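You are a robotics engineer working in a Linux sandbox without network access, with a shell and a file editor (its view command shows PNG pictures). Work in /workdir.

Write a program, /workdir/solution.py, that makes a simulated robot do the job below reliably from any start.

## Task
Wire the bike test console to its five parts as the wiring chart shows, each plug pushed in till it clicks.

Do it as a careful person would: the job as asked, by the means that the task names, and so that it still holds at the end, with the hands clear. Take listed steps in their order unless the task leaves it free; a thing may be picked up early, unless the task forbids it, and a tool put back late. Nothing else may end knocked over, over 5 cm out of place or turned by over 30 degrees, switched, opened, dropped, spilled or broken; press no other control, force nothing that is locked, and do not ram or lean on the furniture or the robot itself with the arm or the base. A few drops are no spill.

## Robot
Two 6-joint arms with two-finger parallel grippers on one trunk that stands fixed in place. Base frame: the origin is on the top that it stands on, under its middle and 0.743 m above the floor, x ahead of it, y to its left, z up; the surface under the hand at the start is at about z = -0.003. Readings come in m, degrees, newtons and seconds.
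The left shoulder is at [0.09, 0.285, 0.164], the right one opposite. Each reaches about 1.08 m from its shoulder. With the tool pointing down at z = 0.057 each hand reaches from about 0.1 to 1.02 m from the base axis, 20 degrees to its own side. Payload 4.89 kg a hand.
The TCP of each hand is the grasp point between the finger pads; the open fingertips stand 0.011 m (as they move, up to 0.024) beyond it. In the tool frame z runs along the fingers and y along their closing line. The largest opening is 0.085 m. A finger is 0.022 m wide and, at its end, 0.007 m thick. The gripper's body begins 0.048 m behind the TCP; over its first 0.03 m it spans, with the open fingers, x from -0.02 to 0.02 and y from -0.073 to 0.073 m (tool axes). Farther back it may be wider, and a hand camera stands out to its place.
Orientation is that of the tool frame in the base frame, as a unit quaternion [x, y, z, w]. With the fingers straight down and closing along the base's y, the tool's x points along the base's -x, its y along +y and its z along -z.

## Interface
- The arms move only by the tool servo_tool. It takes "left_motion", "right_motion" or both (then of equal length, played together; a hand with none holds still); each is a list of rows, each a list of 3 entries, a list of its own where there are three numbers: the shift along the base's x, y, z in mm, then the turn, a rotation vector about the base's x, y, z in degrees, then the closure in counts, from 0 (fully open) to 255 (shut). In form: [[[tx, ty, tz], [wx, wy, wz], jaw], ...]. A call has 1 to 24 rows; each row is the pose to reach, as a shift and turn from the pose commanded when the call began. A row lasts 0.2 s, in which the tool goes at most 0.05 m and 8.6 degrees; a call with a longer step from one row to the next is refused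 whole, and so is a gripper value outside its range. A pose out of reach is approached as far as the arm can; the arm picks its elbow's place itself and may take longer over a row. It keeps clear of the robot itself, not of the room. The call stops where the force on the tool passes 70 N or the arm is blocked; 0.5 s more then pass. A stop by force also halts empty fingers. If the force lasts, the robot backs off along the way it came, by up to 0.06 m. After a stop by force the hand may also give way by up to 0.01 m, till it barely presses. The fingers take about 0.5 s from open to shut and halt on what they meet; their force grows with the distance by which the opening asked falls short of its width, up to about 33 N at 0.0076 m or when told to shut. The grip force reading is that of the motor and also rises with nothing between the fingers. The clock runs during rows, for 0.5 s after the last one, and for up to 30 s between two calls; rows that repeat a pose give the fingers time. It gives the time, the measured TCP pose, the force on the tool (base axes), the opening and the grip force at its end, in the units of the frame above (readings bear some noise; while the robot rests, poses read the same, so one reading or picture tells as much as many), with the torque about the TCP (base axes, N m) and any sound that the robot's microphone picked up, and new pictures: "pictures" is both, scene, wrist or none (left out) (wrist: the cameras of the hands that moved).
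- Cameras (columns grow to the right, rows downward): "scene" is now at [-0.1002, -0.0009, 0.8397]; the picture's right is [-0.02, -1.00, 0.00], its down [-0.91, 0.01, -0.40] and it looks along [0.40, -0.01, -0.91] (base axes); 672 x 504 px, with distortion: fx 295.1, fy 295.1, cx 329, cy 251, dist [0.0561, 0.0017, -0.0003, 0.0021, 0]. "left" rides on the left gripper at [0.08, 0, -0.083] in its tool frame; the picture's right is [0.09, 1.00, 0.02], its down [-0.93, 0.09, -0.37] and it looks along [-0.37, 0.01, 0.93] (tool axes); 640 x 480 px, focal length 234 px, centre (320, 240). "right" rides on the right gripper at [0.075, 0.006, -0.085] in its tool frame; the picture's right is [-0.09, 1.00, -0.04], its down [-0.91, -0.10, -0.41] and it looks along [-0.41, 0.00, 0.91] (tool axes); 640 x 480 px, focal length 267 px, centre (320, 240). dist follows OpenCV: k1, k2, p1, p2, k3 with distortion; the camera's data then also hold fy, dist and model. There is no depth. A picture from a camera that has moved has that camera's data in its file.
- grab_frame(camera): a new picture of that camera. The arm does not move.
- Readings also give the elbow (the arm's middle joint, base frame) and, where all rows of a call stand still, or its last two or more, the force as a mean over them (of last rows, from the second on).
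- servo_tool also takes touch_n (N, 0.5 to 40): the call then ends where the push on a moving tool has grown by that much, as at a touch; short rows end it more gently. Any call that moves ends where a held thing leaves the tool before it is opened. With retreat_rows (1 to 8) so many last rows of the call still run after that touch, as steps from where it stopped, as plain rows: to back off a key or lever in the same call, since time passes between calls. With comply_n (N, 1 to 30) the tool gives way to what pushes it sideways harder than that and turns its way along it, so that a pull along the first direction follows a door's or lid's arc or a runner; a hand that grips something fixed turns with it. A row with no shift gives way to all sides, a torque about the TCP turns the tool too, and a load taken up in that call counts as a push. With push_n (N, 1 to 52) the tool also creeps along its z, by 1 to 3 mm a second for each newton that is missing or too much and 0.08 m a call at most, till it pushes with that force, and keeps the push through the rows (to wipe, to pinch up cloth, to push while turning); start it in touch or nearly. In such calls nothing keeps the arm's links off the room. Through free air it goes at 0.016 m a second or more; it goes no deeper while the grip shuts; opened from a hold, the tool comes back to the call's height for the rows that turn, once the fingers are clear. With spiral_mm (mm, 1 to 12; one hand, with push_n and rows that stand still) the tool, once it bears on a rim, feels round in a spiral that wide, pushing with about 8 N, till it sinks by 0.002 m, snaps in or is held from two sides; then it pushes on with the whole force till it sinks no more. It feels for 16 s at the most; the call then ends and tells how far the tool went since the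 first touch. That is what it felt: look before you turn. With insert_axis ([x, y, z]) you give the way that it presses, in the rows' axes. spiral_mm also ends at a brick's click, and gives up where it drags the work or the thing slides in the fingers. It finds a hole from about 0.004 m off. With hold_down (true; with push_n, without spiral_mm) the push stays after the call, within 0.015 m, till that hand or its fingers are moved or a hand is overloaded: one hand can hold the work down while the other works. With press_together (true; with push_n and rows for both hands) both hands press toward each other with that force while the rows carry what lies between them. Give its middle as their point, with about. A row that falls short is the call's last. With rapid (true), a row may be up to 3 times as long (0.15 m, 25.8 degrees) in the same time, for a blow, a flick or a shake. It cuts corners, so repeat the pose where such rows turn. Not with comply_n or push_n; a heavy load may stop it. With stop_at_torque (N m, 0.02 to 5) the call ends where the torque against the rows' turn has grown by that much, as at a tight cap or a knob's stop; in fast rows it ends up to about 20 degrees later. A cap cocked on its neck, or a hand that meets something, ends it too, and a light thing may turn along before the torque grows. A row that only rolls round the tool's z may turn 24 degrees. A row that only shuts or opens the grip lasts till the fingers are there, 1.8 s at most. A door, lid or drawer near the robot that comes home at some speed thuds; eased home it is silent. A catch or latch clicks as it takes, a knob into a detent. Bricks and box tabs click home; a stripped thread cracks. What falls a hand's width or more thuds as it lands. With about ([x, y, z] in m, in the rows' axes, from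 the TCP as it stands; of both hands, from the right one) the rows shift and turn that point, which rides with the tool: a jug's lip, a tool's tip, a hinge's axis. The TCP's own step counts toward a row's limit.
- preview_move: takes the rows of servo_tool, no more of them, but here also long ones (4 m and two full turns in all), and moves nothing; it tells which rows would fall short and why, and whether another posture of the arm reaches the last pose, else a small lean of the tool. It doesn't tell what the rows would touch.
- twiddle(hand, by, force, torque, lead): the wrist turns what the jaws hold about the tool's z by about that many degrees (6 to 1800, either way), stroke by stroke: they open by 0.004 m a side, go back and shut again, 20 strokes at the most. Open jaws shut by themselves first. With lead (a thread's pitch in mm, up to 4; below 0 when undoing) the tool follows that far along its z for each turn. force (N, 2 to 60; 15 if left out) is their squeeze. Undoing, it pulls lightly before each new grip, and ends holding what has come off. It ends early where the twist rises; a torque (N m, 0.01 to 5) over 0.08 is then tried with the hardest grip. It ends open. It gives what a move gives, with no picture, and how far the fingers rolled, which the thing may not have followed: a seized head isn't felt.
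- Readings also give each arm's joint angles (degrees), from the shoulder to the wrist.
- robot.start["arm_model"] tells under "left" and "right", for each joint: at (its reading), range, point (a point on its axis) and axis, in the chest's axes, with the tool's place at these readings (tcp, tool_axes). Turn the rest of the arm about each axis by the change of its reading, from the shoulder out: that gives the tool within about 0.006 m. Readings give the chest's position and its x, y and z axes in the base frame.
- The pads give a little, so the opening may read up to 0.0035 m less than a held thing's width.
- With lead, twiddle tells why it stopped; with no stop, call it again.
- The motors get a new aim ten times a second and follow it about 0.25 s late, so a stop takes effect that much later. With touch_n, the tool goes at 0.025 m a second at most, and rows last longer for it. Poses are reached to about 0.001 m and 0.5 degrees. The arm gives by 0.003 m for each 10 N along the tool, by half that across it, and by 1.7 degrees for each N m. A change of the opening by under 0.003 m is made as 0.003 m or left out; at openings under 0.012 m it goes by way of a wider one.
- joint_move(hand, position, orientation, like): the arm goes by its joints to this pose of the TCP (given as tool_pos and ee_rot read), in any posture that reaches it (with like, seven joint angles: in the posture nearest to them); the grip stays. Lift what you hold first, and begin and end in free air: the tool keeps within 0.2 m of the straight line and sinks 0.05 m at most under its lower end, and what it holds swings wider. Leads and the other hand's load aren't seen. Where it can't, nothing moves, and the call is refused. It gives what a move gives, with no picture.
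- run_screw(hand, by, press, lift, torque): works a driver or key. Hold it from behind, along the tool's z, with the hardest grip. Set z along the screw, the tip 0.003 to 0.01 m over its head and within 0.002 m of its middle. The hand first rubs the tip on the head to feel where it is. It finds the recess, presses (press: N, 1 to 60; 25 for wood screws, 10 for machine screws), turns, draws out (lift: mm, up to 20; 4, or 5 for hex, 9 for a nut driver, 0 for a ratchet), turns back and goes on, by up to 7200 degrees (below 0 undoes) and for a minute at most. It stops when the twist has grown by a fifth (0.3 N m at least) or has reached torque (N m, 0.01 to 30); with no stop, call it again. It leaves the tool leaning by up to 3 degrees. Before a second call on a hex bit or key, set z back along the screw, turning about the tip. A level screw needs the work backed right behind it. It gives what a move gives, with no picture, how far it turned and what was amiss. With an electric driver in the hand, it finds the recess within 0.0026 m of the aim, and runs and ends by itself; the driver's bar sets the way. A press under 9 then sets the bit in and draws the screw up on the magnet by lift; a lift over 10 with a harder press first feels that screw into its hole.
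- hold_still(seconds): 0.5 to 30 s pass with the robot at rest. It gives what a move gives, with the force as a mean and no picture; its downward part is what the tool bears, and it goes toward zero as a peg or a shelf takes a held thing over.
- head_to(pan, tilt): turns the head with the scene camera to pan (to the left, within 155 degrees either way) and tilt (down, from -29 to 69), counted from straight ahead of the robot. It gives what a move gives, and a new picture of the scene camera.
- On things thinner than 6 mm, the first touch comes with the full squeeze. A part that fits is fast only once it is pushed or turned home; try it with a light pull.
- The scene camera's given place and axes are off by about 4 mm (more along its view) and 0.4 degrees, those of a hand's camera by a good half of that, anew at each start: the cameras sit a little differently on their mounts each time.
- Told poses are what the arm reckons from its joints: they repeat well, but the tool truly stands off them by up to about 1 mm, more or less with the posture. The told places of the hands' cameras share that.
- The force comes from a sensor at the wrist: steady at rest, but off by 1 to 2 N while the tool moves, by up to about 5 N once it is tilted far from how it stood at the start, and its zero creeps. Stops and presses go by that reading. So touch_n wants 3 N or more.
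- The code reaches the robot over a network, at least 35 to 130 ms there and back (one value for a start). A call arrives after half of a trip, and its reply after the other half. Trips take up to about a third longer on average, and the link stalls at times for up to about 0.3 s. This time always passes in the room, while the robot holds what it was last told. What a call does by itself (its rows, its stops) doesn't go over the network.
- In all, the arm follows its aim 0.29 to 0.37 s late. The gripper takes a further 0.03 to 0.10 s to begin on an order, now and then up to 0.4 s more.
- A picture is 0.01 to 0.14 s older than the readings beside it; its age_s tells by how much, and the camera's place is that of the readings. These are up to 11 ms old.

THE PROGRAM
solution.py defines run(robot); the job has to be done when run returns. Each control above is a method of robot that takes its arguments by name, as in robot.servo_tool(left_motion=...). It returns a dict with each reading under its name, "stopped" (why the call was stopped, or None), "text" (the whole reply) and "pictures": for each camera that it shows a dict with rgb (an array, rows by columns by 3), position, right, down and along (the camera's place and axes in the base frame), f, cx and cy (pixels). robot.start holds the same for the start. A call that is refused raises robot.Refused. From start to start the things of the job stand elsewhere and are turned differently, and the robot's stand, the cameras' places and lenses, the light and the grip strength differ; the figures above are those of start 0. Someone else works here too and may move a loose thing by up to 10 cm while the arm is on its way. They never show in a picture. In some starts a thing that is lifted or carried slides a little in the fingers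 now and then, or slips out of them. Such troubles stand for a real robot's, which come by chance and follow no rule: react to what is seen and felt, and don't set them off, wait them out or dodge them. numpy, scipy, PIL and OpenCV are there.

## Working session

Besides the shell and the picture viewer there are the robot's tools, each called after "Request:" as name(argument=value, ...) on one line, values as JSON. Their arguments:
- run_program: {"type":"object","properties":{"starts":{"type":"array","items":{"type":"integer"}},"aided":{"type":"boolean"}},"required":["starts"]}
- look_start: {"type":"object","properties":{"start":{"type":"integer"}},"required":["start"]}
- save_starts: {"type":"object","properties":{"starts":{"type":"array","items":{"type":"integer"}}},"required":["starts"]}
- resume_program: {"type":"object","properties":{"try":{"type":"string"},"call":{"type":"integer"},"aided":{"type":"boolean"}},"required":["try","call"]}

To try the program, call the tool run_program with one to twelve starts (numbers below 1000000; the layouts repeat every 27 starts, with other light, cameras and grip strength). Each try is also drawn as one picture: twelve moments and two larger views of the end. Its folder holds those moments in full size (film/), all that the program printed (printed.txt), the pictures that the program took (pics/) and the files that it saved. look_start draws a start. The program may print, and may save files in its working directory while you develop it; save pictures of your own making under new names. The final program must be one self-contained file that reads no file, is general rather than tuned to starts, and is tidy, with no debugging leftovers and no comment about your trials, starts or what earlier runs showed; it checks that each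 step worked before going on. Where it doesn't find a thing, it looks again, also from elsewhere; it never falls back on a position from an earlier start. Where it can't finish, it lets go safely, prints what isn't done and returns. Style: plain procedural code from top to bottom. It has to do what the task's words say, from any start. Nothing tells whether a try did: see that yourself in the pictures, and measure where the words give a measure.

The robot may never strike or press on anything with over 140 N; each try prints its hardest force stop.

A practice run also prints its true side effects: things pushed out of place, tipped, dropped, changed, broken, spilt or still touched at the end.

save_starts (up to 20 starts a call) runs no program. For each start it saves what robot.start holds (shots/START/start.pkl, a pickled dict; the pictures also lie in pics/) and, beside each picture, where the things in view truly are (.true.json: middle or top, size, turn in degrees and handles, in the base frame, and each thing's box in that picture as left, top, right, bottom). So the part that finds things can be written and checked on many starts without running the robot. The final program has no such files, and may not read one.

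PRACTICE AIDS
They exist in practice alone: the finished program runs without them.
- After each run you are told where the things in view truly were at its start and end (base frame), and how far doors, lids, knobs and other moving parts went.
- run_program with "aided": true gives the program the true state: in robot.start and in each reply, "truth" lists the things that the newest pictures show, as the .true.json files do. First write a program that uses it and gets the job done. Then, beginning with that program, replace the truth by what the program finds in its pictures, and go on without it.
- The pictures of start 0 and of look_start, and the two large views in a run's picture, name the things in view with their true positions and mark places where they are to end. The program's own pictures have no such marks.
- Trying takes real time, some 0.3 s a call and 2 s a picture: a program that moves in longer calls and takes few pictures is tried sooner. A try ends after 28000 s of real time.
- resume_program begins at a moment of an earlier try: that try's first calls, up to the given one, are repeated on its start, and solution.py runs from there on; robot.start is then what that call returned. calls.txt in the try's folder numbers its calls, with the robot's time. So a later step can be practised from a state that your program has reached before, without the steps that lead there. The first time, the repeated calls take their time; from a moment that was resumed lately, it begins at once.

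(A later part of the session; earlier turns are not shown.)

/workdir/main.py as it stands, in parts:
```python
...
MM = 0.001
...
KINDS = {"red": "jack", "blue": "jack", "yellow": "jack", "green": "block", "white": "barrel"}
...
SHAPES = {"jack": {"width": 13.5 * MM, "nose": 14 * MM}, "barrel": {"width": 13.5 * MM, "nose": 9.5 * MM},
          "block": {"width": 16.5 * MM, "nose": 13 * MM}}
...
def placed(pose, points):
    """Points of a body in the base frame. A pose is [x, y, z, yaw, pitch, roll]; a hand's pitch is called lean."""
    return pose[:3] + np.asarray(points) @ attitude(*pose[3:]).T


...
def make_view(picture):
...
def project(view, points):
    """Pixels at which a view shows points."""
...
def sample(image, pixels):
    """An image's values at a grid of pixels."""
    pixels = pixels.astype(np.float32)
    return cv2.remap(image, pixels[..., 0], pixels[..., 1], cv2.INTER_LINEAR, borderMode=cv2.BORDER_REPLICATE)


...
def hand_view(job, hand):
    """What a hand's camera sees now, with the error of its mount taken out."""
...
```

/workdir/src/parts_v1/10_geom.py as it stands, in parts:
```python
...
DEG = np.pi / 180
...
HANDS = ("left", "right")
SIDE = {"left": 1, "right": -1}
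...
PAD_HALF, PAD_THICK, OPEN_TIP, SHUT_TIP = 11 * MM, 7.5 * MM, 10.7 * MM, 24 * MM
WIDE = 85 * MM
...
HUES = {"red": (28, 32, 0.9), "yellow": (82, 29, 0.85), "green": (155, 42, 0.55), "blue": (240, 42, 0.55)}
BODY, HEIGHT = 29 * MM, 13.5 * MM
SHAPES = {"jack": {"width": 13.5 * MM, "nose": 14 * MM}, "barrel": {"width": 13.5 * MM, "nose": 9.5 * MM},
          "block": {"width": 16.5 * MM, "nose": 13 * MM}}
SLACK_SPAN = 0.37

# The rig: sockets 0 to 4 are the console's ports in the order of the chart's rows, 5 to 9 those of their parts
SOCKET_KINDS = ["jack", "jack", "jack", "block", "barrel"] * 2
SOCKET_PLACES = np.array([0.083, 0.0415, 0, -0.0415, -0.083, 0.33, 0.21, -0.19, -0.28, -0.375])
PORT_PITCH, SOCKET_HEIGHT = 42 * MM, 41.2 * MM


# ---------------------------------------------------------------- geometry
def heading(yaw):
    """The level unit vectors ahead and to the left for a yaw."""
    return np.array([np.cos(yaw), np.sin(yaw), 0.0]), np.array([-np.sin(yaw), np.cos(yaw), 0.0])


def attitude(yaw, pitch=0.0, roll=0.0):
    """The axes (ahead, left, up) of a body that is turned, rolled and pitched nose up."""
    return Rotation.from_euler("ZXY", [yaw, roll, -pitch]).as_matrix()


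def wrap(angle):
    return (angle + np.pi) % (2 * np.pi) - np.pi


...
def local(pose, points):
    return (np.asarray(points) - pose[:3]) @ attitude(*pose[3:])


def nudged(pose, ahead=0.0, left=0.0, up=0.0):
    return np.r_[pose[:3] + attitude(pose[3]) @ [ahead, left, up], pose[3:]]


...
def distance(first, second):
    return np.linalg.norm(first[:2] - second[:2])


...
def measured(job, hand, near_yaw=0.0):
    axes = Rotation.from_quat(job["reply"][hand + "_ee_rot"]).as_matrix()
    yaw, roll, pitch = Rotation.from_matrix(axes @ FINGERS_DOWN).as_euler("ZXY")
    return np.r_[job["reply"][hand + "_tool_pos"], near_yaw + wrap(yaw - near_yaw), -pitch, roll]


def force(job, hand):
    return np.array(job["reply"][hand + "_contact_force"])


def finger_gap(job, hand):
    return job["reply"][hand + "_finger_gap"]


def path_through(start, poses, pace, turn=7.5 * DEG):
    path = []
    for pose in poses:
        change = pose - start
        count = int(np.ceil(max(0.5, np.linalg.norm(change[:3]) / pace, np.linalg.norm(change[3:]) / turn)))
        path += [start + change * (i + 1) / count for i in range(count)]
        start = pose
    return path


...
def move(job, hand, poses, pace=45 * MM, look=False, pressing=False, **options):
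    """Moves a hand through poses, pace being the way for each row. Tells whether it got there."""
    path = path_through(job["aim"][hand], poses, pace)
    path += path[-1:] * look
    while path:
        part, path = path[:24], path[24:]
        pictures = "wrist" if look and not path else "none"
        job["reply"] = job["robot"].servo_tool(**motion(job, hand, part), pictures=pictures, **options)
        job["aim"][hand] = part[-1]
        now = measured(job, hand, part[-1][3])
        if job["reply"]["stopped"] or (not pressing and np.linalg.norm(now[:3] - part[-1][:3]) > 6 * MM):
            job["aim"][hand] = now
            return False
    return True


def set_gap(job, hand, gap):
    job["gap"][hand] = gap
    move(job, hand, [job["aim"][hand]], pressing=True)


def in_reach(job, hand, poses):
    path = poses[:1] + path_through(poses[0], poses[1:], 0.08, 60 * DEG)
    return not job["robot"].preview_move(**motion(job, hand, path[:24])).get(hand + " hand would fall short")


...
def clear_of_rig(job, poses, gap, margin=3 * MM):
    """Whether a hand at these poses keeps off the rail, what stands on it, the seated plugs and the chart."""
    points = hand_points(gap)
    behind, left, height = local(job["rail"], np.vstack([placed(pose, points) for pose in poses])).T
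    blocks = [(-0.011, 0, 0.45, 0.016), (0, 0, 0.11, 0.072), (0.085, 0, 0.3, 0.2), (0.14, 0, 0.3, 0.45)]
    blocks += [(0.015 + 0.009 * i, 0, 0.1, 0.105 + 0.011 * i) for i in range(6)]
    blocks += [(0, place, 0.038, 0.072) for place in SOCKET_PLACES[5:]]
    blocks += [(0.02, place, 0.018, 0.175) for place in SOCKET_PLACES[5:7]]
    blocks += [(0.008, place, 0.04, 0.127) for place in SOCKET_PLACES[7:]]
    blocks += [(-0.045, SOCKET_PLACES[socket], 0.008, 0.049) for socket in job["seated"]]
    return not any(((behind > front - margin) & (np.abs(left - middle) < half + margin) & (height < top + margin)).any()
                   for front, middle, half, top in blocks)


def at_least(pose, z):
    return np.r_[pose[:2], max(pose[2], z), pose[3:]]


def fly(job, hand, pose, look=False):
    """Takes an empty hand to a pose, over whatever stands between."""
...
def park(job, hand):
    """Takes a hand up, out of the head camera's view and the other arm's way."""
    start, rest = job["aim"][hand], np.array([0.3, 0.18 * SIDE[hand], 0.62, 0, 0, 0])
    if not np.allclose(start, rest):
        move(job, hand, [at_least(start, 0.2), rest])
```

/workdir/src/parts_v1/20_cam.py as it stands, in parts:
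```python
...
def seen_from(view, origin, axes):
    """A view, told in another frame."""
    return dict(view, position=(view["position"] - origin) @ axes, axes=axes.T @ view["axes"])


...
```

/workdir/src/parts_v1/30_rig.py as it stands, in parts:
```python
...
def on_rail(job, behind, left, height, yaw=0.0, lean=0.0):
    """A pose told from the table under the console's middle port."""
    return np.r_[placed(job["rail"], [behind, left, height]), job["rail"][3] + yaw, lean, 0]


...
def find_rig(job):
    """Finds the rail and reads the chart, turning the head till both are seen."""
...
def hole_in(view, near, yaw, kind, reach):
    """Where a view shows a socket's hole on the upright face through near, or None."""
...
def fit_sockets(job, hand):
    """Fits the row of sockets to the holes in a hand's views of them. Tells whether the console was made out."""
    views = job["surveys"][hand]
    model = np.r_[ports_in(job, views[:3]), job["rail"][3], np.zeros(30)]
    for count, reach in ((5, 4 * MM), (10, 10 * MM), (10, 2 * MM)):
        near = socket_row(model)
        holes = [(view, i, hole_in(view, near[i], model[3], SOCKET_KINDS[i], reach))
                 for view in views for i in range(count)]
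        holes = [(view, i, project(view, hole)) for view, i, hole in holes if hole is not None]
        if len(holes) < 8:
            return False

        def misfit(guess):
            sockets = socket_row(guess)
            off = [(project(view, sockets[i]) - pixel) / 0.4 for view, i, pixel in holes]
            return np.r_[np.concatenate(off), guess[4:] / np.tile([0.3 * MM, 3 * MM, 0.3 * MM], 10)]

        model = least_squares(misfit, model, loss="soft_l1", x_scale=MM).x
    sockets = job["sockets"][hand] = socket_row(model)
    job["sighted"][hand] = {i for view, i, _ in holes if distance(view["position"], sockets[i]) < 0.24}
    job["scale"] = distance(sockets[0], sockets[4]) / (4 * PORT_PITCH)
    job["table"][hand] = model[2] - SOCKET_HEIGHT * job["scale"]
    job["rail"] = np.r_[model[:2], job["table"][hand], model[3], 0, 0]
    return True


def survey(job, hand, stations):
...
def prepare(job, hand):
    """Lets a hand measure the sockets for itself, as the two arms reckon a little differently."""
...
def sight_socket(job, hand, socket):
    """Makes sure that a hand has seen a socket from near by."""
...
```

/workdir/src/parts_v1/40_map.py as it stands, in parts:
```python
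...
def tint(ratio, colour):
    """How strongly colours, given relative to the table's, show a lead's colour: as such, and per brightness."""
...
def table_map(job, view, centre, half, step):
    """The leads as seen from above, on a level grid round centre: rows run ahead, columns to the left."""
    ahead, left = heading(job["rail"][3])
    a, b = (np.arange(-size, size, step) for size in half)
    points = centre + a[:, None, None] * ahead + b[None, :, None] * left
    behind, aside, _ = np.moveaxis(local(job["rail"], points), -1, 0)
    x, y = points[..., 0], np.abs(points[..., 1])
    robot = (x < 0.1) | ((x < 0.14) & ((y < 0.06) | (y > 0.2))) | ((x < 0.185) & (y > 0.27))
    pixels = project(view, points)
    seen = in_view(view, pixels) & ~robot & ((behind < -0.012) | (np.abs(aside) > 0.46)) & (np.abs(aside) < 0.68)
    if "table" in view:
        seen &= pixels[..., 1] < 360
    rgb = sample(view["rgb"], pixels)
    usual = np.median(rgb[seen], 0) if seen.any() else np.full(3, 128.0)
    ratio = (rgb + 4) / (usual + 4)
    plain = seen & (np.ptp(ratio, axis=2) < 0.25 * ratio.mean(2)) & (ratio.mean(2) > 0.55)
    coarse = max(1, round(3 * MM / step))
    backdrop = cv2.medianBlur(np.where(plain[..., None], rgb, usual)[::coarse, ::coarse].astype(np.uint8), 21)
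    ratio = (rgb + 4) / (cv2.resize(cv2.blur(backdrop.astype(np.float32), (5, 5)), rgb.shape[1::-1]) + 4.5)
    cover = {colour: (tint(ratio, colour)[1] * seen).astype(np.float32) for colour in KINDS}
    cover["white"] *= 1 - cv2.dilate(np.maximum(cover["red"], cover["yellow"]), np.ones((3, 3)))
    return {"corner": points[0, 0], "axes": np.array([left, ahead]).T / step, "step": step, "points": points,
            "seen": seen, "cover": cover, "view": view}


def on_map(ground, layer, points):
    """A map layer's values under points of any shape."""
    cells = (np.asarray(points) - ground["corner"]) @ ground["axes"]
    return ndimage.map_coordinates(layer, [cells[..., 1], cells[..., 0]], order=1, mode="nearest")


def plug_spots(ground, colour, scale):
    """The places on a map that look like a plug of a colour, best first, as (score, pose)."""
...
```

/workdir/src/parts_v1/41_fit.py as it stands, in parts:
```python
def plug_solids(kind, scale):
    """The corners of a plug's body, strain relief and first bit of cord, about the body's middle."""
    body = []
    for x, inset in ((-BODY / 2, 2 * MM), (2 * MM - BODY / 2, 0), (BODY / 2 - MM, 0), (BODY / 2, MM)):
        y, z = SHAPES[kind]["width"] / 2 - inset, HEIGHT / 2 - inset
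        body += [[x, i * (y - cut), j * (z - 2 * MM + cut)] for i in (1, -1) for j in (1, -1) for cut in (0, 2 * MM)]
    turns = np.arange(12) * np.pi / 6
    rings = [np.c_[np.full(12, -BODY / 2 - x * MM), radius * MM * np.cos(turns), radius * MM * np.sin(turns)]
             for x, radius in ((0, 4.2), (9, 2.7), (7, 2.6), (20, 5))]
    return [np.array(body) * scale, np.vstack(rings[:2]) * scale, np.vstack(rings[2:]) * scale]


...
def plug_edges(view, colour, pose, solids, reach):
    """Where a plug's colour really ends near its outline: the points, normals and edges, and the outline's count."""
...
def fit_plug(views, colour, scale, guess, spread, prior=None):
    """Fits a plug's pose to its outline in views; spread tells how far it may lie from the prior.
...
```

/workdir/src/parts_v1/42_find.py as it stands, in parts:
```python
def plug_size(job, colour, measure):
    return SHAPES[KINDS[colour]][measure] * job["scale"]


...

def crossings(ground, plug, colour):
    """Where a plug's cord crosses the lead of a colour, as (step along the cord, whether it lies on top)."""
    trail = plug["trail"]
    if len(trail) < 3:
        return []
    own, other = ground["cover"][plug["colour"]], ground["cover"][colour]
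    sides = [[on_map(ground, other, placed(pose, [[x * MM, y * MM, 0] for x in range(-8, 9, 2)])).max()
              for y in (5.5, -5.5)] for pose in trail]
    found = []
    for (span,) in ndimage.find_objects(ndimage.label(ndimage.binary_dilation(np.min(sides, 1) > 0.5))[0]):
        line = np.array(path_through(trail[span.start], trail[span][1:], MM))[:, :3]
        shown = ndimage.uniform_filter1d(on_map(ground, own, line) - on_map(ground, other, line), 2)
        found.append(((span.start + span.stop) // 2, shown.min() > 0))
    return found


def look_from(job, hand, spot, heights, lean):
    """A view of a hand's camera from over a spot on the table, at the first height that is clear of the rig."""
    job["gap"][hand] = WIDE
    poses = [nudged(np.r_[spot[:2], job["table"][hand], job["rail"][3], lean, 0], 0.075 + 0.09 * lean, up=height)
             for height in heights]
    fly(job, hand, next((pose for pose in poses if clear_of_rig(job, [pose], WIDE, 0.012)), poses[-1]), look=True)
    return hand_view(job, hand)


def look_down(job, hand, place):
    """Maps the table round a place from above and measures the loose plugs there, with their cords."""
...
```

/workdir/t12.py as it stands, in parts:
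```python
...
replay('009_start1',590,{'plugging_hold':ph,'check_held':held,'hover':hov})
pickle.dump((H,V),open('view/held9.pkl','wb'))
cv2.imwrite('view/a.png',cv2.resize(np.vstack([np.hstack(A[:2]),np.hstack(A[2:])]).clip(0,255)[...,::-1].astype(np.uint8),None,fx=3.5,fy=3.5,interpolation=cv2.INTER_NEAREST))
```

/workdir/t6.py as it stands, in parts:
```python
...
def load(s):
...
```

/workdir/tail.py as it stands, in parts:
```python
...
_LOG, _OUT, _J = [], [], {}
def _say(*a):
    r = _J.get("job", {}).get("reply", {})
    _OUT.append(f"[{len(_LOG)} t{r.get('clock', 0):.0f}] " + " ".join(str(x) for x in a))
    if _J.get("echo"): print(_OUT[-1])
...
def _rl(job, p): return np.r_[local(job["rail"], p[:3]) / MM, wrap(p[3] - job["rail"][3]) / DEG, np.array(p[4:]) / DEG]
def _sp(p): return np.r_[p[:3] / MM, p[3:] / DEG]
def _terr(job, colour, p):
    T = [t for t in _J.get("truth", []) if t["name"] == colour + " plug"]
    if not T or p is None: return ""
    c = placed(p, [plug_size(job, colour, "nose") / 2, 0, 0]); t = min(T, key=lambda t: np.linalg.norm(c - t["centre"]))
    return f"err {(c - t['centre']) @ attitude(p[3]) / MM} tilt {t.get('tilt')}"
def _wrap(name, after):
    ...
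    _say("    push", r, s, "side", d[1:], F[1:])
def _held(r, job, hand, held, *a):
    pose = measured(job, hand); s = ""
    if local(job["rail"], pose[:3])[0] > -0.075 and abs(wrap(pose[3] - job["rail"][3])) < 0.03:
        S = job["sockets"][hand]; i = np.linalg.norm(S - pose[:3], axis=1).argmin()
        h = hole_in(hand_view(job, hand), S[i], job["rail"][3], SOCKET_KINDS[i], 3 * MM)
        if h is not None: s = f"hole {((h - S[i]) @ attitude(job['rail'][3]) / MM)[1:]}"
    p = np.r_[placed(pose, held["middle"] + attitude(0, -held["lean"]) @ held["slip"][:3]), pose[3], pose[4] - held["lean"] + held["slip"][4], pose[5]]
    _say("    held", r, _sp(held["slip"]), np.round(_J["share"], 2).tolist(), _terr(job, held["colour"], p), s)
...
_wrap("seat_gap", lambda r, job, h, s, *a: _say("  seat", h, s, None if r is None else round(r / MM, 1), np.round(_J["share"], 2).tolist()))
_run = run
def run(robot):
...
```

```bash
cd /workdir && python3 - <<'E'
import pickle
st,log=pickle.load(open('runs/009_start1/log.pkl','rb'))
for i,(n,k,q) in enumerate(log):
    if n=='servo_tool' and ('short' in q['text']):
        print(i,[l for l in q['text'].split('\n') if 'short' in l][0][:400])
        for j in (i-1,i,i+1):
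            if log[j][0]=='servo_tool': m=log[j][1].get('left_motion'); print('   ',m and [round(x,1) for x in m[-1][0]],log[j][2]['left_tool_pos'])
print({h:[j['range'] for j in st['arm_model'][h]['joints']] if 'joints' in st['arm_model'][h] else list(st['arm_model'][h]) for h in ('left',)})
E
cat > t16.py <<'E'
import pickle
exec(open('main.py').read())
V=pickle.load(open('view/hover9.pkl','rb'))
def solids(kind,scale,L,W,H,r0,r1,bl,ri,fi):
    body=[]
    for x, inset in ((-L/2, ri), (2-L/2, 0), (L/2-1, 0), (L/2, fi)):
        y,z=W/2-inset,H/2-inset
        body += [[x, i * (y - cut), j * (z - 2 + cut)] for i in (1, -1) for j in (1, -1) for cut in (0, 2)]
    turns = np.arange(12) * np.pi / 6
    rings = [np.c_[np.full(12, -L / 2 - x), radius * np.cos(turns), radius * np.sin(turns)] for x, radius in ((0, r0), (bl, r1), (7, 2.6), (20, 5))]
    return [np.array(body)*scale*MM, np.vstack(rings[:2])*scale*MM, np.vstack(rings[2:])*scale*MM]
ims=[];seen={}
for views,colour,scale,pose,tr in V:
    if seen.get(colour,0)>=2: continue
    seen[colour]=seen.get(colour,0)+1; col=[]
    for v in views:
        x,y=np.meshgrid(np.arange(36,-34,-0.2),np.arange(15,-15,-0.2),indexing='ij')
        im=sample(v['rgb'].astype(np.float32),project(v,placed(pose,np.stack([x,y,0*x],-1)*MM*scale)))
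        im=(255*(im.clip(0,255)/255)**0.7).astype(np.uint8)
        for xx in (14.5,-14.5,14.5+SHAPES[KINDS[colour]]['nose']/MM): im[int((36-xx)*5),::4]=(255,0,255)
        for yy in (1,-1): im[::4,int((15+yy*SHAPES[KINDS[colour]]['width']/2/MM)*5)]=(255,0,255)
        col.append(im)
    ims.append(np.vstack(col))
cv2.imwrite('view/a.png',np.hstack(ims)[...,::-1]); print(scale)
E
python3 t16.py
```

```text
{'left': ['at', 'range', 'point', 'axis', 'slides', 'tcp', 'tool_axes']}
0.9999542142931552
```

View /workdir/view/a.png

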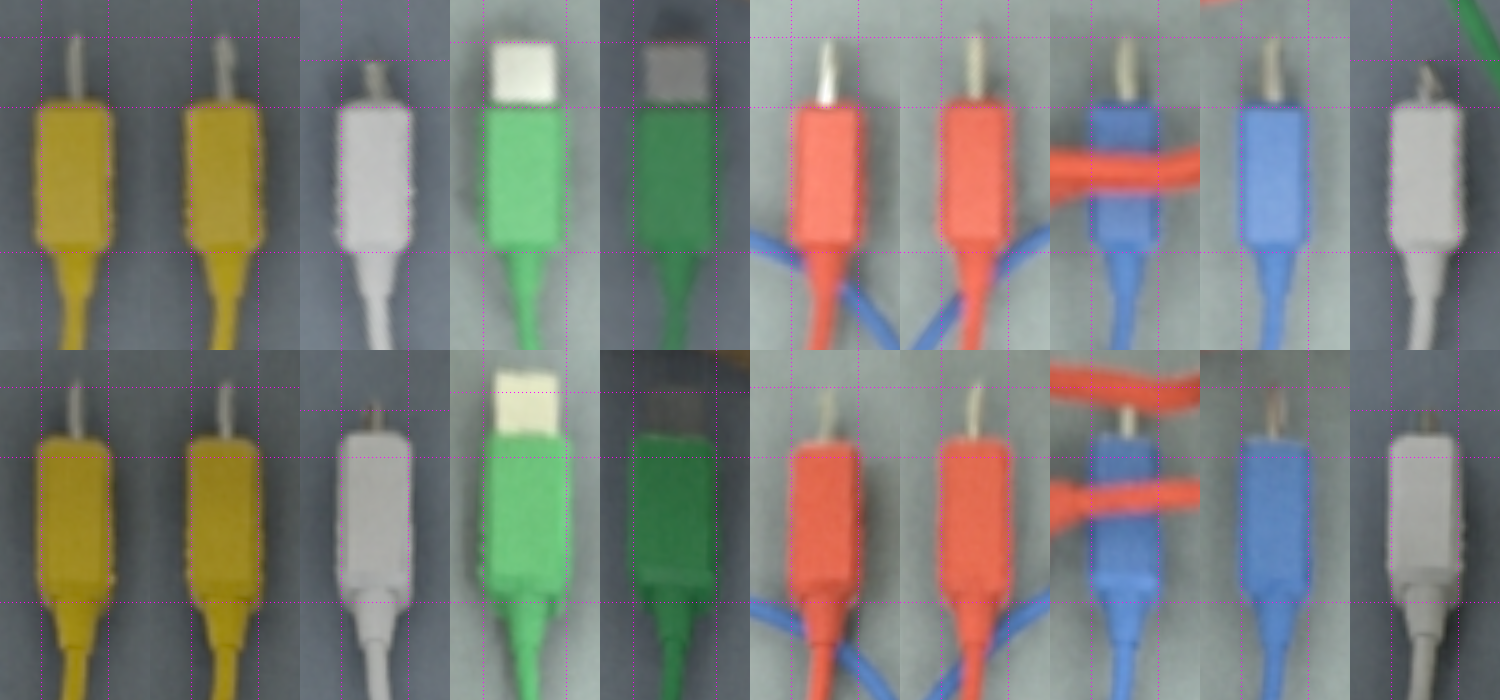

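```bash
cd /workdir && cat > t17.py <<'E'
import pickle
src=open('t16.py').read(); exec(src[:src.index('ims=[]')])
H,_=pickle.load(open('view/held9.pkl','rb'))
np.set_printoptions(precision=2,suppress=True,linewidth=200)
sets={}
cnt={}
for views,colour,scale,pose,tr in V:
    cnt[colour]=cnt.get(colour,0)+1
    if cnt[colour]<=2 and abs(pose[4])<0.1: sets.setdefault(colour,[]).append(([dict(v,rgb=v['rgb'].astype(np.float32)) for v in views],np.r_[pose[:4],0,0]))
for v,pose,held,sc,tr in H:
    view=seen_from(v, placed(pose, held["middle"]), attitude(*pose[3:]) @ attitude(0, -held["lean"]))
    if len(sets[held['colour']])<6: sets[held['colour']].append(([view],np.zeros(6)))
def sd(poly,E):
    a=poly; d=np.roll(poly,-1,0)-a; n=d[:,::-1]*[1,-1]/(np.linalg.norm(d,axis=1,keepdims=True)+1e-9)
    return ((E[:,None]-a)*n).sum(2).max(1)
for colour,S in sets.items():
    kind=KINDS[colour]; p0=np.array([29,SHAPES[kind]['width']/MM,13.5,4.2,2.7,9,2,1.]); 
    E=[[plug_edges(v,colour,pose,plug_solids(kind,1),3)[2] for v in views] for views,pose in S]
    def res(x):
        so=solids(kind,1,*x[:8]); r=[]
        for k,(views,pose) in enumerate(S):
            q=x[8+3*k:11+3*k]; P=pose+[q[0]*MM,q[1]*MM,0,q[2]*DEG,0,0]
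            for v,e in zip(views,E[k]):
                fl=[project(v,placed(P,s)) for s in so[:2]]
                r.append(np.min([sd(f[cv2.convexHull(f.astype(np.float32),returnPoints=False).ravel()],e) for f in fl],0)/0.3)
        return np.r_[np.concatenate(r),(x[:8]-p0)/[2,1,0.1,1,1,2,1,1]]
    o=least_squares(res,np.r_[p0,np.zeros(3*len(S))],loss='cauchy',diff_step=None,max_nfev=40)
    print(colour,len(S),o.x[:8],np.median(np.abs(o.fun))*0.3, o.x[8::3])
E
python3 t17.py
```

```text
yellow 2 [28.42 14.45 13.47  4.73  3.17  9.26  1.16  1.16] 0.12159326182554042 [0.21 0.21]
white 6 [28.22 13.26 14.13  4.    2.86  8.72  2.04  0.77] 0.20140307140141234 [-0.04 -0.01 -0.06  0.16 -0.87 -1.62]
green 6 [28.91 17.12 12.58  4.66  2.84  9.1   1.3   1.32] 0.3193538743642898 [ 0.3   0.39 -0.36  0.31  0.18  0.44]
red 3 [28.9  14.33 10.73  5.18  2.81  8.53  1.37  0.37] 0.2593258653050077 [ 0.05  0.13 -0.49]
blue 4 [28.58 14.42 11.54  4.56  2.93  9.16  0.99  0.91] 0.21144016278179953 [ 0.51  0.56 -0.25 -0.37]
```

```bash
cd /workdir && python3 - <<'E'
import re
def sub(f,a,b,n=1):
    s=open(f).read(); assert a in s,(f,a); open(f,'w').write(s.replace(a,b) if n==0 else s.replace(a,b,n))
g='parts/10_geom.py'
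sub(g,'''BODY, HEIGHT = 29 * MM, 13.5 * MM
SHAPES = {"jack": {"width": 13.5 * MM, "nose": 14 * MM}, "barrel": {"width": 13.5 * MM, "nose": 9.5 * MM},
          "block": {"width": 16.5 * MM, "nose": 13 * MM}}
SLACK_SPAN = 0.37
''','''BODY, HEIGHT, CORD = 28.6 * MM, 13.5 * MM, 0.36
SHAPES = {"jack": {"width": 13.5 * MM, "nose": 14.4 * MM}, "barrel": {"width": 13.5 * MM, "nose": 9.9 * MM},
          "block": {"width": 16.5 * MM, "nose": 13.4 * MM}}
''')
sub(g,'''PORT_PITCH, SOCKET_HEIGHT = 42 * MM, 41.2 * MM
''','''PORT_PITCH, SOCKET_HEIGHT = 42 * MM, 41.2 * MM
GENTLY = {"pace": 5 * MM, "touch_n": 5}
''')
sub(g,'''def path_through(''','''def heard(job, sound):
    return bool(re.search(f"heard:.*({sound})", job["reply"]["text"]))


def path_through(''')
sub(g,'''        job["aim"][hand] = part[-1]
        now = measured(job, hand, part[-1][3])
        if job["reply"]["stopped"] or (not pressing and np.linalg.norm(now[:3] - part[-1][:3]) > 6 * MM):
            job["aim"][hand] = now
            return False
    return True
''','''        job["popped"] |= heard(job, "pop")
        now = measured(job, hand, part[-1][3])
        off = np.linalg.norm(now[:3] - part[-1][:3]) + 0.04 * np.linalg.norm(now[3:] - part[-1][3:])
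        failed = job["reply"]["stopped"] or (off > 8 * MM and not pressing)
        job["aim"][hand] = now if failed or (off > 2 * MM and pictures == "wrist" and not pressing) else part[-1]
        if failed:
            return False
    return True
''')
sub(g,'''    blocks += [(0, place, 0.038, 0.072) for place in SOCKET_PLACES[5:]]
    blocks += [(0.02, place, 0.018, 0.175) for place in SOCKET_PLACES[5:7]]
    blocks += [(0.008, place, 0.04, 0.127) for place in SOCKET_PLACES[7:]]
    blocks += [(-0.045, SOCKET_PLACES[socket], 0.008, 0.049) for socket in job["seated"]]
''','''    blocks += [(0, place, 0.038, 0.072) for place in job["places"][5:]]
    blocks += [(0.02, place, 0.018, 0.175) for place in job["places"][5:7]]
    blocks += [(0.008, place, 0.04, 0.127) for place in job["places"][7:]]
    blocks += [(-0.045, job["places"][socket], 0.008, 0.049) for socket in job["seated"]]
''')
r='parts/30_rig.py'
sub(r,'''    job["rail"] = np.r_[model[:2], job["table"][hand], model[3], 0, 0]
''','''    job["rail"] = np.r_[model[:2], job["table"][hand], model[3], 0, 0]
    for i in job["sighted"][hand]:
        job["places"][i] = local(job["rail"], sockets[i])[1]
''')
m='parts/40_map.py'
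sub(m,'''    return {"corner"''','''    rise = (job["rail"][2] + SOCKET_HEIGHT - centre[2]) / (view["position"][2] - centre[2])
    behind, aside, _ = np.moveaxis(local(job["rail"], points + rise * (view["position"] - points)), -1, 0)
    for socket in job["seated"]:
        cover[job["colours"][socket]][(behind > -0.04) & (np.abs(aside - job["places"][socket]) < 0.018)] = 0
    return {"corner"''')
f='parts/41_fit.py'
sub(f,'((-BODY / 2, 2 * MM), (2 * MM - BODY / 2, 0)','((-BODY / 2, 1.3 * MM), (2 * MM - BODY / 2, 0)')
sub(f,'SHAPES[kind]["width"] / 2 - inset, HEIGHT','SHAPES[kind]["width"] / 2 + 0.3 * MM - inset, HEIGHT')
sub(f,'((0, 4.2), (9, 2.7)','((0, 4.5), (9, 2.9)')
s=open('parts/42_find.py').read()
a=s.index('def crossings'); b=s.index('def look_from'); open('src/crossings.py','w').write(s[a:b])
s=s[:a]+s[b:]
s+='''def look_aside(job, hand, ground, plug):
    """Measures a plug from a second side, which tells how high it lies and how it is tipped."""
    first, camera = plug["pose"], ground["view"]["position"]
    spots = [placed(first, [0, 0.09 * side, 0]) for side in (1, -1)]
    spot = min(spots, key=lambda spot: distance(spot, on_rail(job, -0.13, 0.9 * local(job["rail"], first[:3])[1], 0)))
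    plug["views"] = [ground["view"], look_from(job, hand, spot, (0.11, 0.16, 0.19, 0.23), -15 * DEG)]
    best = 0.3 + 0.7 * plug["share"]
    for rise, pitch in ((0, 0), (5, 0), (5, 15), (5, -15), (12, 0), (12, 25), (12, -25), (22, 0)):
        guess = np.r_[first[:3] + (camera - first[:3]) * rise * MM / (camera[2] - first[2]), first[3], pitch * DEG, 0]
        pose, shares = fit_plug(plug["views"], plug["colour"], job["scale"], guess, (5, 5, 4, 8, 8, 8))
        if sum(shares) - 0.01 * rise > best and shares[1] > 0.3:
            best, plug["pose"] = sum(shares) - 0.01 * rise, pose
        if best > 1.5:
            break


def seated_plug(job, hand, view, socket):
    """The plug that a view shows in a socket, with how far it stands out, or None if there is none."""
    colour = job["colours"][socket]
    home = nudged(np.r_[job["sockets"][hand][socket], job["rail"][3], 0, job["seated"][socket]],
                  ahead=-BODY * job["scale"] / 2)
    probes = placed(home, [[[x * MM, 0, HEIGHT / 2] for x in range(-16, 12, 2)]])
    if tint((sample(view["rgb"], project(view, probes)) + 4) / (view["table"] + 4), colour)[1].mean() < 0.2:
        return None
    fits = [fit_plug([view], colour, job["scale"], nudged(home, ahead=-out * MM), (3, 3, 0.1, 0.5, 0.5, 3))
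            for out in (0, 4, 8)]
    pose, (share,) = max(fits, key=lambda fit: fit[1][0] - 20 * distance(fit[0], home))
    pose = pose if share > 0.45 else home
    return {"colour": colour, "pose": pose, "out": -local(home, pose[:3])[0], "views": [view]}


'''
open('parts/42_find.py','w').write(s)
E
cat > parts/50_plan.py <<'E'
# ---------------------------------------------------------------- planning holds and ways

def clutter(job, ground, plug):
    """For each cell of a map, how high the things there stand, leaving out one plug."""
    points, heights = ground["points"], np.zeros(ground["seen"].shape)
    along, aside, _ = np.moveaxis(local(plug["pose"][:4], points), -1, 0)
    half = plug_size(job, plug["colour"], "width") / 2
    body = (along > -20 * MM) & (along < 24 * MM) & (np.abs(aside) < 3 * MM)
    outline = np.zeros(ground["view"]["rgb"].shape[:2], np.uint8)
    for solid in plug_solids(KINDS[plug["colour"]], job["scale"]):
        corners = project(ground["view"], placed(plug["pose"], solid))
        cv2.fillConvexPoly(outline, cv2.convexHull(np.rint(corners).astype(np.int32)), 1)
    itself = sample(cv2.dilate(outline, np.ones((5, 5))), project(ground["view"], points)) > 0
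    itself |= (along > -16 * MM) & (along < 32 * MM) & (np.abs(aside) < half + 1.5 * MM)
    for colour, cover in ground["cover"].items():
        level = np.full(heights.shape, 4.5 * MM)
        for socket in job["seated"]:
            if job["colours"][socket] == colour:
                level[np.linalg.norm(points - on_rail(job, 0, job["places"][socket], 0)[:3], axis=2) < 0.19] = 0.03
        on_top = (cover > 0.5) & body & ((along < 12 * MM) | (colour != "white"))
        if colour != plug["colour"] and on_top.sum() > 12:
            level[np.hypot(along, aside) < 0.05] += HEIGHT
            heights[on_top] = HEIGHT + 4 * MM
        heights = np.maximum(heights, level * ndimage.binary_opening((cover > 0.5) & ~itself, np.ones((2, 2))))
    for other in ground["plugs"]:
        if other is not plug:
            along, aside, _ = np.moveaxis(local(other["pose"], points), -1, 0)
            width, nose = plug_size(job, other["colour"], "width"), plug_size(job, other["colour"], "nose")
            slim = 6 * MM if KINDS[other["colour"]] == "block" else 3 * MM
            heights[(along > -24 * MM) & (along < BODY / 2 + nose) &
                    (np.abs(aside) < np.where(np.abs(along) < BODY / 2, width / 2, slim))] += 10 * MM
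    return heights


def without_cord(ground, heights, plug, steps):
    """The heights, leaving out so many steps of a plug's own cord."""
    line = np.zeros(heights.shape, np.uint8)
    cells = np.rint((plug["trail"][:steps, :3] - ground["corner"]) @ ground["axes"]).astype(np.int32)
    cv2.polylines(line, [cells], False, 1, 11)
    return heights * ((line == 0) | (ground["cover"][plug["colour"]] < 0.3))


def elbow_room(ground, heights, hold):
    """How far the nearest thing that stands higher than the fingertips lies from the open fingers of a hold."""
    along, aside, _ = np.abs(local(hold["at"], ground["points"][heights > hold["tips"]])).T
    room = np.maximum(along - PAD_HALF - 0.3 * hold["width"], aside - hold["gap"] / 2 - PAD_THICK)
    return room.min(initial=1.0)


def body_hold(job, hand, plug, along=-3.5 * MM, tips=MM, play=6 * MM):
    """A hold of a plug by its sides: where, how wide it is there, the opening and the fingertips' height."""
    width = plug_size(job, plug["colour"], "width")
    at = placed(plug["pose"], [along, 0, 0])
    raised = at[2] - job["table"][hand] - HEIGHT * job["scale"] / 2
    return {"at": np.r_[at, plug["pose"][3], 0, 0], "width": width, "tips": max(tips, raised),
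            "gap": width + play + 5 * MM * abs(np.sin(2 * plug["pose"][5])), "step": 0}


def plugging_hold(job, hand, ground, plug):
    """The hold in which a plug can be pushed home, or None if there is no room for the fingers."""
    heights = clutter(job, ground, plug)
    behind, left, _ = local(job["rail"], placed(plug["pose"], [BODY / 2, 0, 0]))
    if (behind > -18 * MM and abs(left) < 0.44) or abs(plug["pose"][4]) > 20 * DEG:
        return None
    holds = [body_hold(job, hand, plug, along * MM, tips * MM, play * MM)
             for tips, play in ((1, 11), (1, 6), (4.6, 6)) for along in (-3.5, -8)]
    return next((hold for hold in holds if elbow_room(ground, heights, hold) > 0.5 * MM), None)


def shifting_holds(job, hand, ground, plug, heights):
    """Holds on a plug or on its cord that leave room for the fingers, each with its cost."""
    holds = [dict(body_hold(job, hand, plug, along * MM, tips * MM), cost=(0.6 * abs(along) + tips) * MM)
             for along in (0, -6, 6, -12, 12, -17, 17) for tips in (1, 5.5)]
    trail, bare = plug["trail"], without_cord(ground, heights, plug, None)
    for i in range(4, min(len(trail) - 2, 40)):
        chord = trail[i - 2] - trail[i + 2]
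        at = np.r_[np.mean(trail[i - 2:i + 3], 0)[:3], np.arctan2(chord[1], chord[0]), 0, 0]
        holds.append({"at": at, "width": 3.5 * MM, "gap": 14 * MM, "tips": 0.5 * MM, "step": i, "cost": (12 + i) * MM})
    rooms = [elbow_room(ground, bare if hold["step"] else heights, hold) for hold in holds]
    return [dict(hold, cost=hold["cost"] + 10 * max(0, 3 * MM - room))
            for hold, room in zip(holds, rooms) if room > 0.3 * MM]


def place_costs(job, ground, taken, points, colour):
    """How ill places on a map suit a plug: for want of room, near the rail or the robot, or at its cord's end."""
    room = on_map(ground, ndimage.distance_transform_edt(ground["seen"] & ~taken) * ground["step"], points)
    cost = (10 * np.clip(0.034 - room, 0, None) + 8 * np.clip(local(job["rail"], points)[:, 0] + 0.07, 0, None)
            + 3 * np.clip(0.22 - points[:, 0], 0, None))
    for socket in job["seated"]:
        if job["colours"][socket] == colour:
            away = np.linalg.norm(points - on_rail(job, -0.04, job["places"][socket], 0)[:3], axis=1)
            cost += 3 * np.clip(away - CORD + 0.04, 0, None)
    return cost


def shifts(job, hand, ground, plug, least, goal):
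    """Ways to lay a plug free, some way off and toward a goal if one is given: (cost, hold, where the hold ends).

    Held at or near its body the plug swings round a point of its cord; held farther back it is drawn along it."""
    heights, pose, trail = clutter(job, ground, plug), np.r_[plug["pose"][:4], 0, 0], plug["trail"]
    others = without_cord(ground, heights, plug, 30)
    near_high = ndimage.distance_transform_edt(others < 8 * MM) * ground["step"]
    grid = ground["points"][::6, ::6].reshape(-1, 3)
    points = np.vstack([trail[:, :3], grid[np.linalg.norm(grid - pose[:3], axis=1) < 0.13]])
    way = np.linalg.norm((points - pose[:3])[:, :2], axis=1)
    costs = place_costs(job, ground, others > 0, points, plug["colour"]) + 0.7 * way + 5 * np.clip(least - way, 0, None)
    if goal is not None:
        costs += 1.5 * np.linalg.norm(points - goal, axis=1)
    pivot = trail[:25][-1, :3]
    spokes, spoke = (points - pivot) @ [1, 1j, 0], (pose[:3] - pivot) @ [1, 1j, 0]
    swings = np.clip(np.angle(spokes / spoke), -45 * DEG, 45 * DEG)
    steps, found = np.arange(len(points)), []
    for hold in shifting_holds(job, hand, ground, plug, heights):
        if hold["step"] < 8:
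            arms = (hold["at"][:3] - pose[:3]) @ [1, 1j, 0] * np.exp(1j * swings)
            ends = np.c_[points + np.c_[arms.real, arms.imag, 0 * way], hold["at"][3] + swings]
            cost = costs + 0.5 * np.clip(abs(spoke) - np.abs(spokes), 0, None)
        else:
            pulls = (steps * 5 * MM + 0.03)[:, None] * heading(hold["at"][3])[0]
            ends = np.c_[hold["at"][:3] - pulls, hold["at"][3] + 0 * way]
            cost = costs + (steps >= min(len(trail), 16)) + 3 * np.clip(0.2 - ends[:, 0], 0, None)
        for start, end, width in ((hold["at"][:3], ends[:, :3], 12 * MM), (pose[:3], points, 7 * MM)):
            passing = on_map(ground, near_high, start + np.linspace(0.1, 1, 12)[:, None, None] * (end - start))
            cost = cost + 12 * np.clip(min(width, on_map(ground, near_high, [start])[0]) - passing.min(0), 0, None)
        for _ in range(3):
            best = cost.argmin()
            found.append((cost[best] + hold["cost"], hold, np.r_[ends[best], 0, 0]))
            cost[np.linalg.norm(points - points[best], axis=1) < 0.025] += 1
    return sorted(found, key=lambda shift: shift[0])


def grip_pose(job, hand, hold, lean, roll=0.0, turn=0.0):
    """The hand's pose for a hold; its lowest corner is as high over the table as the hold asks."""
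    yaw = job["rail"][3] + wrap(hold["at"][3] + turn - job["rail"][3])
    ahead, left, up = attitude(yaw, lean, roll).T
    low = SHUT_TIP * up[2] + PAD_HALF * abs(ahead[2]) + (hold["gap"] / 2 + PAD_THICK) * abs(left[2])
    rise = job["table"][hand] + hold["tips"] + low - hold["at"][2]
    return np.r_[hold["at"][:3] + up * rise / up[2], yaw, lean, roll]


def pose_with(point, place, yaw, lean, roll=0.0):
    """The pose that brings a point of the hand to a place."""
    return np.r_[place - attitude(yaw, lean, roll) @ point, yaw, lean, roll]


def carrying_way(job, hand, start, end):
    """A low way for a held plug from above one pose to above another, clear of the rig and in reach, or None."""
    for height in (0.088, 0.14):
        ends = [at_least(pose, job["table"][hand] + height) for pose in (start, end)]
        for lane in (0, 0.07, 0.1, 0.14):
            backs = [pose - np.r_[heading(job["rail"][3])[0], 0, 0, 0] * max(0, local(job["rail"], pose[:3])[0] + lane)
                     for pose in ends]
            way = [ends[0], *backs, ends[1]] if lane else ends
            if clear_of_rig(job, path_through(way[0], way[1:], 15 * MM), 20 * MM):
                if in_reach(job, hand, way):
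                    return way
                break
    return None


def plugging_way(job, hand, start, end, step):
    """The way to a socket. To draw a lead out from among the others, it goes past the rail's end first."""
    if not step["draw"]:
        return carrying_way(job, hand, start, end)
    side = np.sign(job["places"][step["socket"]])
    for behind, left, yaw in ((-0.13, 0.5, 50), (-0.08, 0.5, 30), (-0.07, 0.47, 0), (-0.18, 0.47, 50)):
        far = on_rail(job, behind, left * side, 0.088, yaw * side * DEG, start[4])
        out = carrying_way(job, hand, start, far)
        back = out and carrying_way(job, hand, far, end)
        if back:
            return out + back
    return None


def plugging_plan(job, hand, plug, hold, step):
    """The lean and roll at the socket with which a hand can both take a plug and push it home, or None."""
    rolls = (0,) if KINDS[plug["colour"]] == "block" else (0, 25, -25)
    for roll in np.array(rolls) * DEG:
        for lean in np.array([8, 15, 3]) * DEG:
            grip = grip_pose(job, hand, hold, lean + plug["pose"][4])
            front = local(grip, placed(plug["pose"], [BODY * job["scale"] / 2, 0, 0]))
            home = pose_with(front, job["sockets"][hand][step["socket"]], job["rail"][3], lean, roll)
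            before = nudged(home, ahead=-32 * MM)
            if (clear_of_rig(job, [grip, home], hold["gap"]) and in_reach(job, hand, [nudged(grip, up=0.05), grip])
                    and in_reach(job, hand, [before, home]) and plugging_way(job, hand, grip, before, step)):
                return {"lean": lean, "roll": roll}
    return None


E
cat > parts/60_act.py <<'E'
# ---------------------------------------------------------------- handling plugs

def holds_on(job, hand, width):
    return -2 * MM < finger_gap(job, hand) - width < 1.2 * MM


def let_go(job, hand, gap):
    """Opens the fingers and lifts them off. Where a cord hangs on them, they go down again and strip it off."""
    set_gap(job, hand, gap)
    job["held"] = None
    low = job["aim"][hand]
    for back, left in ((0, 0), (0.03, 0), (0.03, 0.03), (0.03, -0.03)):
        way = [nudged(low, -back, left, 0.02), nudged(low, -back, left, 0.13)]
        if move(job, hand, way, **GENTLY) or not job["reply"]["stopped"]:
            return
        job["gap"][hand] = gap + 0.01
        move(job, hand, [nudged(low, up=0.02)], **GENTLY)


def put_down(job, hand):
    """Lays the held plug on a free place near by, or else right below."""
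    held, now = job["held"], job["aim"][hand]
    if finger_gap(job, hand) > 2 * MM:
        ground = job["overview"]
        points = ground["points"][::10, ::10].reshape(-1, 3)
        taken = np.any([lead for colour, lead in ground["leads"].items() if colour != held["colour"]], 0)
        costs = place_costs(job, ground, taken, points, held["colour"]) + np.linalg.norm(points - now[:3], axis=1)
        for point in points[np.argsort(costs)[:8]]:
            way = carrying_way(job, hand, now, pose_with(held["middle"], point, now[3], held["lean"]))
            if way:
                move(job, hand, way, **GENTLY)
                break
        now = job["aim"][hand]
        rest = np.r_[placed(now, held["middle"])[:2], job["table"][hand] + HEIGHT / 2 + 2 * MM]
        move(job, hand, [pose_with(held["middle"], rest, now[3], held["lean"])], pace=3 * MM, touch_n=4)
    let_go(job, hand, held["gap"])


def hover(job, hand, plug, hold, grip):
    """Looks at a plug again from just above its grip. Returns its pose by all looks, or None if it has been moved."""
    job["gap"][hand] = max(hold["gap"], 30 * MM)
    above = nudged(grip, up=0.055)
    if not (fly(job, hand, above, look=True) or move(job, hand, [above], look=True)):
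        return None
    pose, shares = fit_plug(plug["views"] + [hand_view(job, hand)], plug["colour"], job["scale"], plug["pose"],
                            (5, 5, 2, 8, 6, 4))
    return pose if shares[-1] > 0.3 or hold["step"] else None


def take(job, hand, hold, grip):
    """Lowers the open fingers round a hold and shuts them. Tells whether they got down to it."""
    job["gap"][hand] = hold["gap"]
    move(job, hand, [nudged(grip, up=22 * MM)], pace=11 * MM)
    unloaded = force(job, hand)[2]
    if not move(job, hand, [grip], pace=3 * MM, touch_n=4) or force(job, hand)[2] - unloaded > 4:
        return False
    set_gap(job, hand, 0)
    return True


def tip_over(job, hand, hold, grip, end):
    """Lets a flat plug that is held on its edge fall onto its face at a place. Tells whether the hand can do so."""
    point = local(grip, hold["at"][:3])
    for roll in np.array([52, -52]) * DEG * (-1) ** len(job["setbacks"]):
        tipped = pose_with(point, np.r_[end[:2], job["table"][hand] + 0.023], end[3], grip[4], roll)
        way = [nudged(grip, up=0.04), nudged(tipped, up=0.025), tipped]
        if clear_of_rig(job, way, 0.03) and in_reach(job, hand, way):
            return move(job, hand, way, **GENTLY)
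    return False


def shift_plug(job, hand, ground, plug, goal, tries):
    """Lays a plug where the fingers can get at it; the more tries it has had, the farther off."""
    options = shifts(job, hand, ground, plug, min(0.03 + 0.015 * tries, 0.08), goal)
    options.sort(key=lambda shift: shift[0] + 0.05 * sum(distance(shift[1]["at"], at) < 0.012 for at in job["pinched"]))
    for _, hold, place in options[:6] + options[6:60:4]:
        turn = np.pi * (abs(wrap(hold["at"][3] - job["rail"][3])) > 110 * DEG)
        for lean, roll in np.array([(0, 0), (-15, 0), (15, 0), (-28, 0), (0, 14), (0, -14)]) * DEG:
            grip = grip_pose(job, hand, hold, lean, roll, turn)
            end = np.r_[placed(place, local(hold["at"], grip[:3])), grip[3] + wrap(place[3] - hold["at"][3]), grip[4:]]
            way = [nudged(grip, up=8 * MM), at_least(end, grip[2] + 8 * MM), nudged(end, up=2 * MM)]
            if clear_of_rig(job, [grip, end], hold["gap"]) and in_reach(job, hand, [nudged(grip, up=0.05), grip, end]):
                job["pinched"].append(hold["at"])
                if hover(job, hand, plug, hold, grip) is None:
                    return False
                taken = take(job, hand, hold, grip)
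                on_edge = taken and not holds_on(job, hand, hold["width"]) and holds_on(job, hand, HEIGHT * job["scale"])
                shifted_free = on_edge and tip_over(job, hand, hold, grip, end)
                if not shifted_free and (on_edge or (taken and holds_on(job, hand, hold["width"]))):
                    shifted_free = move(job, hand, way, **GENTLY)
                let_go(job, hand, hold["gap"] + 8 * MM * on_edge)
                return shifted_free
    return False


def in_hand(job, hand, guess):
    """How the held plug seems to sit in the fingers, told from how it was taken, and how well that fits."""
    held, pose = job["held"], measured(job, hand)
    axes = attitude(*pose[3:]) @ attitude(0, -held["lean"])
    view = seen_from(hand_view(job, hand), placed(pose, held["middle"]), axes)
    view["table"] = held["table"]
    fits = []
    for sunk, pitch in ((0, 0), (3, 0), (0, 12), (0, -12)):
        fits.append(fit_plug([view], held["colour"], job["scale"], guess + [0, 0, -sunk * MM, 0, pitch * DEG, 0],
                             (1, 0.4, 1.5, 0.7, 4, 1), np.zeros(6)))
        if fits[-1][1][0] > 0.6:
            break
    seat, (share,) = max(fits, key=lambda fit: fit[1])
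    return seat, share


def pick_up(job, hand, plug, hold, lean, roll=0.0):
    """Grips a plug by its sides, with the hand at a lean to it. Tells whether it sits right in the fingers."""
    pose = hover(job, hand, plug, hold, grip_pose(job, hand, hold, lean + plug["pose"][4], roll))
    if pose is None:
        return False
    hold = dict(hold, at=np.r_[placed(pose, local(plug["pose"], hold["at"][:3])), pose[3], 0, 0])
    if take(job, hand, hold, grip_pose(job, hand, hold, lean + pose[4], roll)) and holds_on(job, hand, hold["width"]):
        job["held"] = dict(hold, hand=hand, colour=plug["colour"], lean=lean, table=plug["views"][0]["table"],
                           middle=local(measured(job, hand), pose[:3]) * [1, 0, 1], slip=np.zeros(6))
        job["held"]["seat"], share = in_hand(job, hand, np.zeros(6))
        if share > 0.25 and np.abs(job["held"]["seat"][:3]).max() < 3.5 * MM:
            return True
    let_go(job, hand, hold["gap"])
    return False


def still_held(job, hand):
    """Measures how far the plug has slid in the fingers. Tells whether it is still fit to be pushed home."""
    held = job["held"]
    seat, share = in_hand(job, hand, held["seat"])
    slip = (seat - held["seat"]) * [1, 0, 1, 0, 1, 0]
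    if abs(slip[0] + slip[2]) > 1.5 * MM or abs(slip[4]) > 6 * DEG:
        held["slip"] = slip
    return holds_on(job, hand, held["width"]) and share > 0.25 and np.abs(slip[:3]).max() < 4.5 * MM


def home_pose(job, socket, roll):
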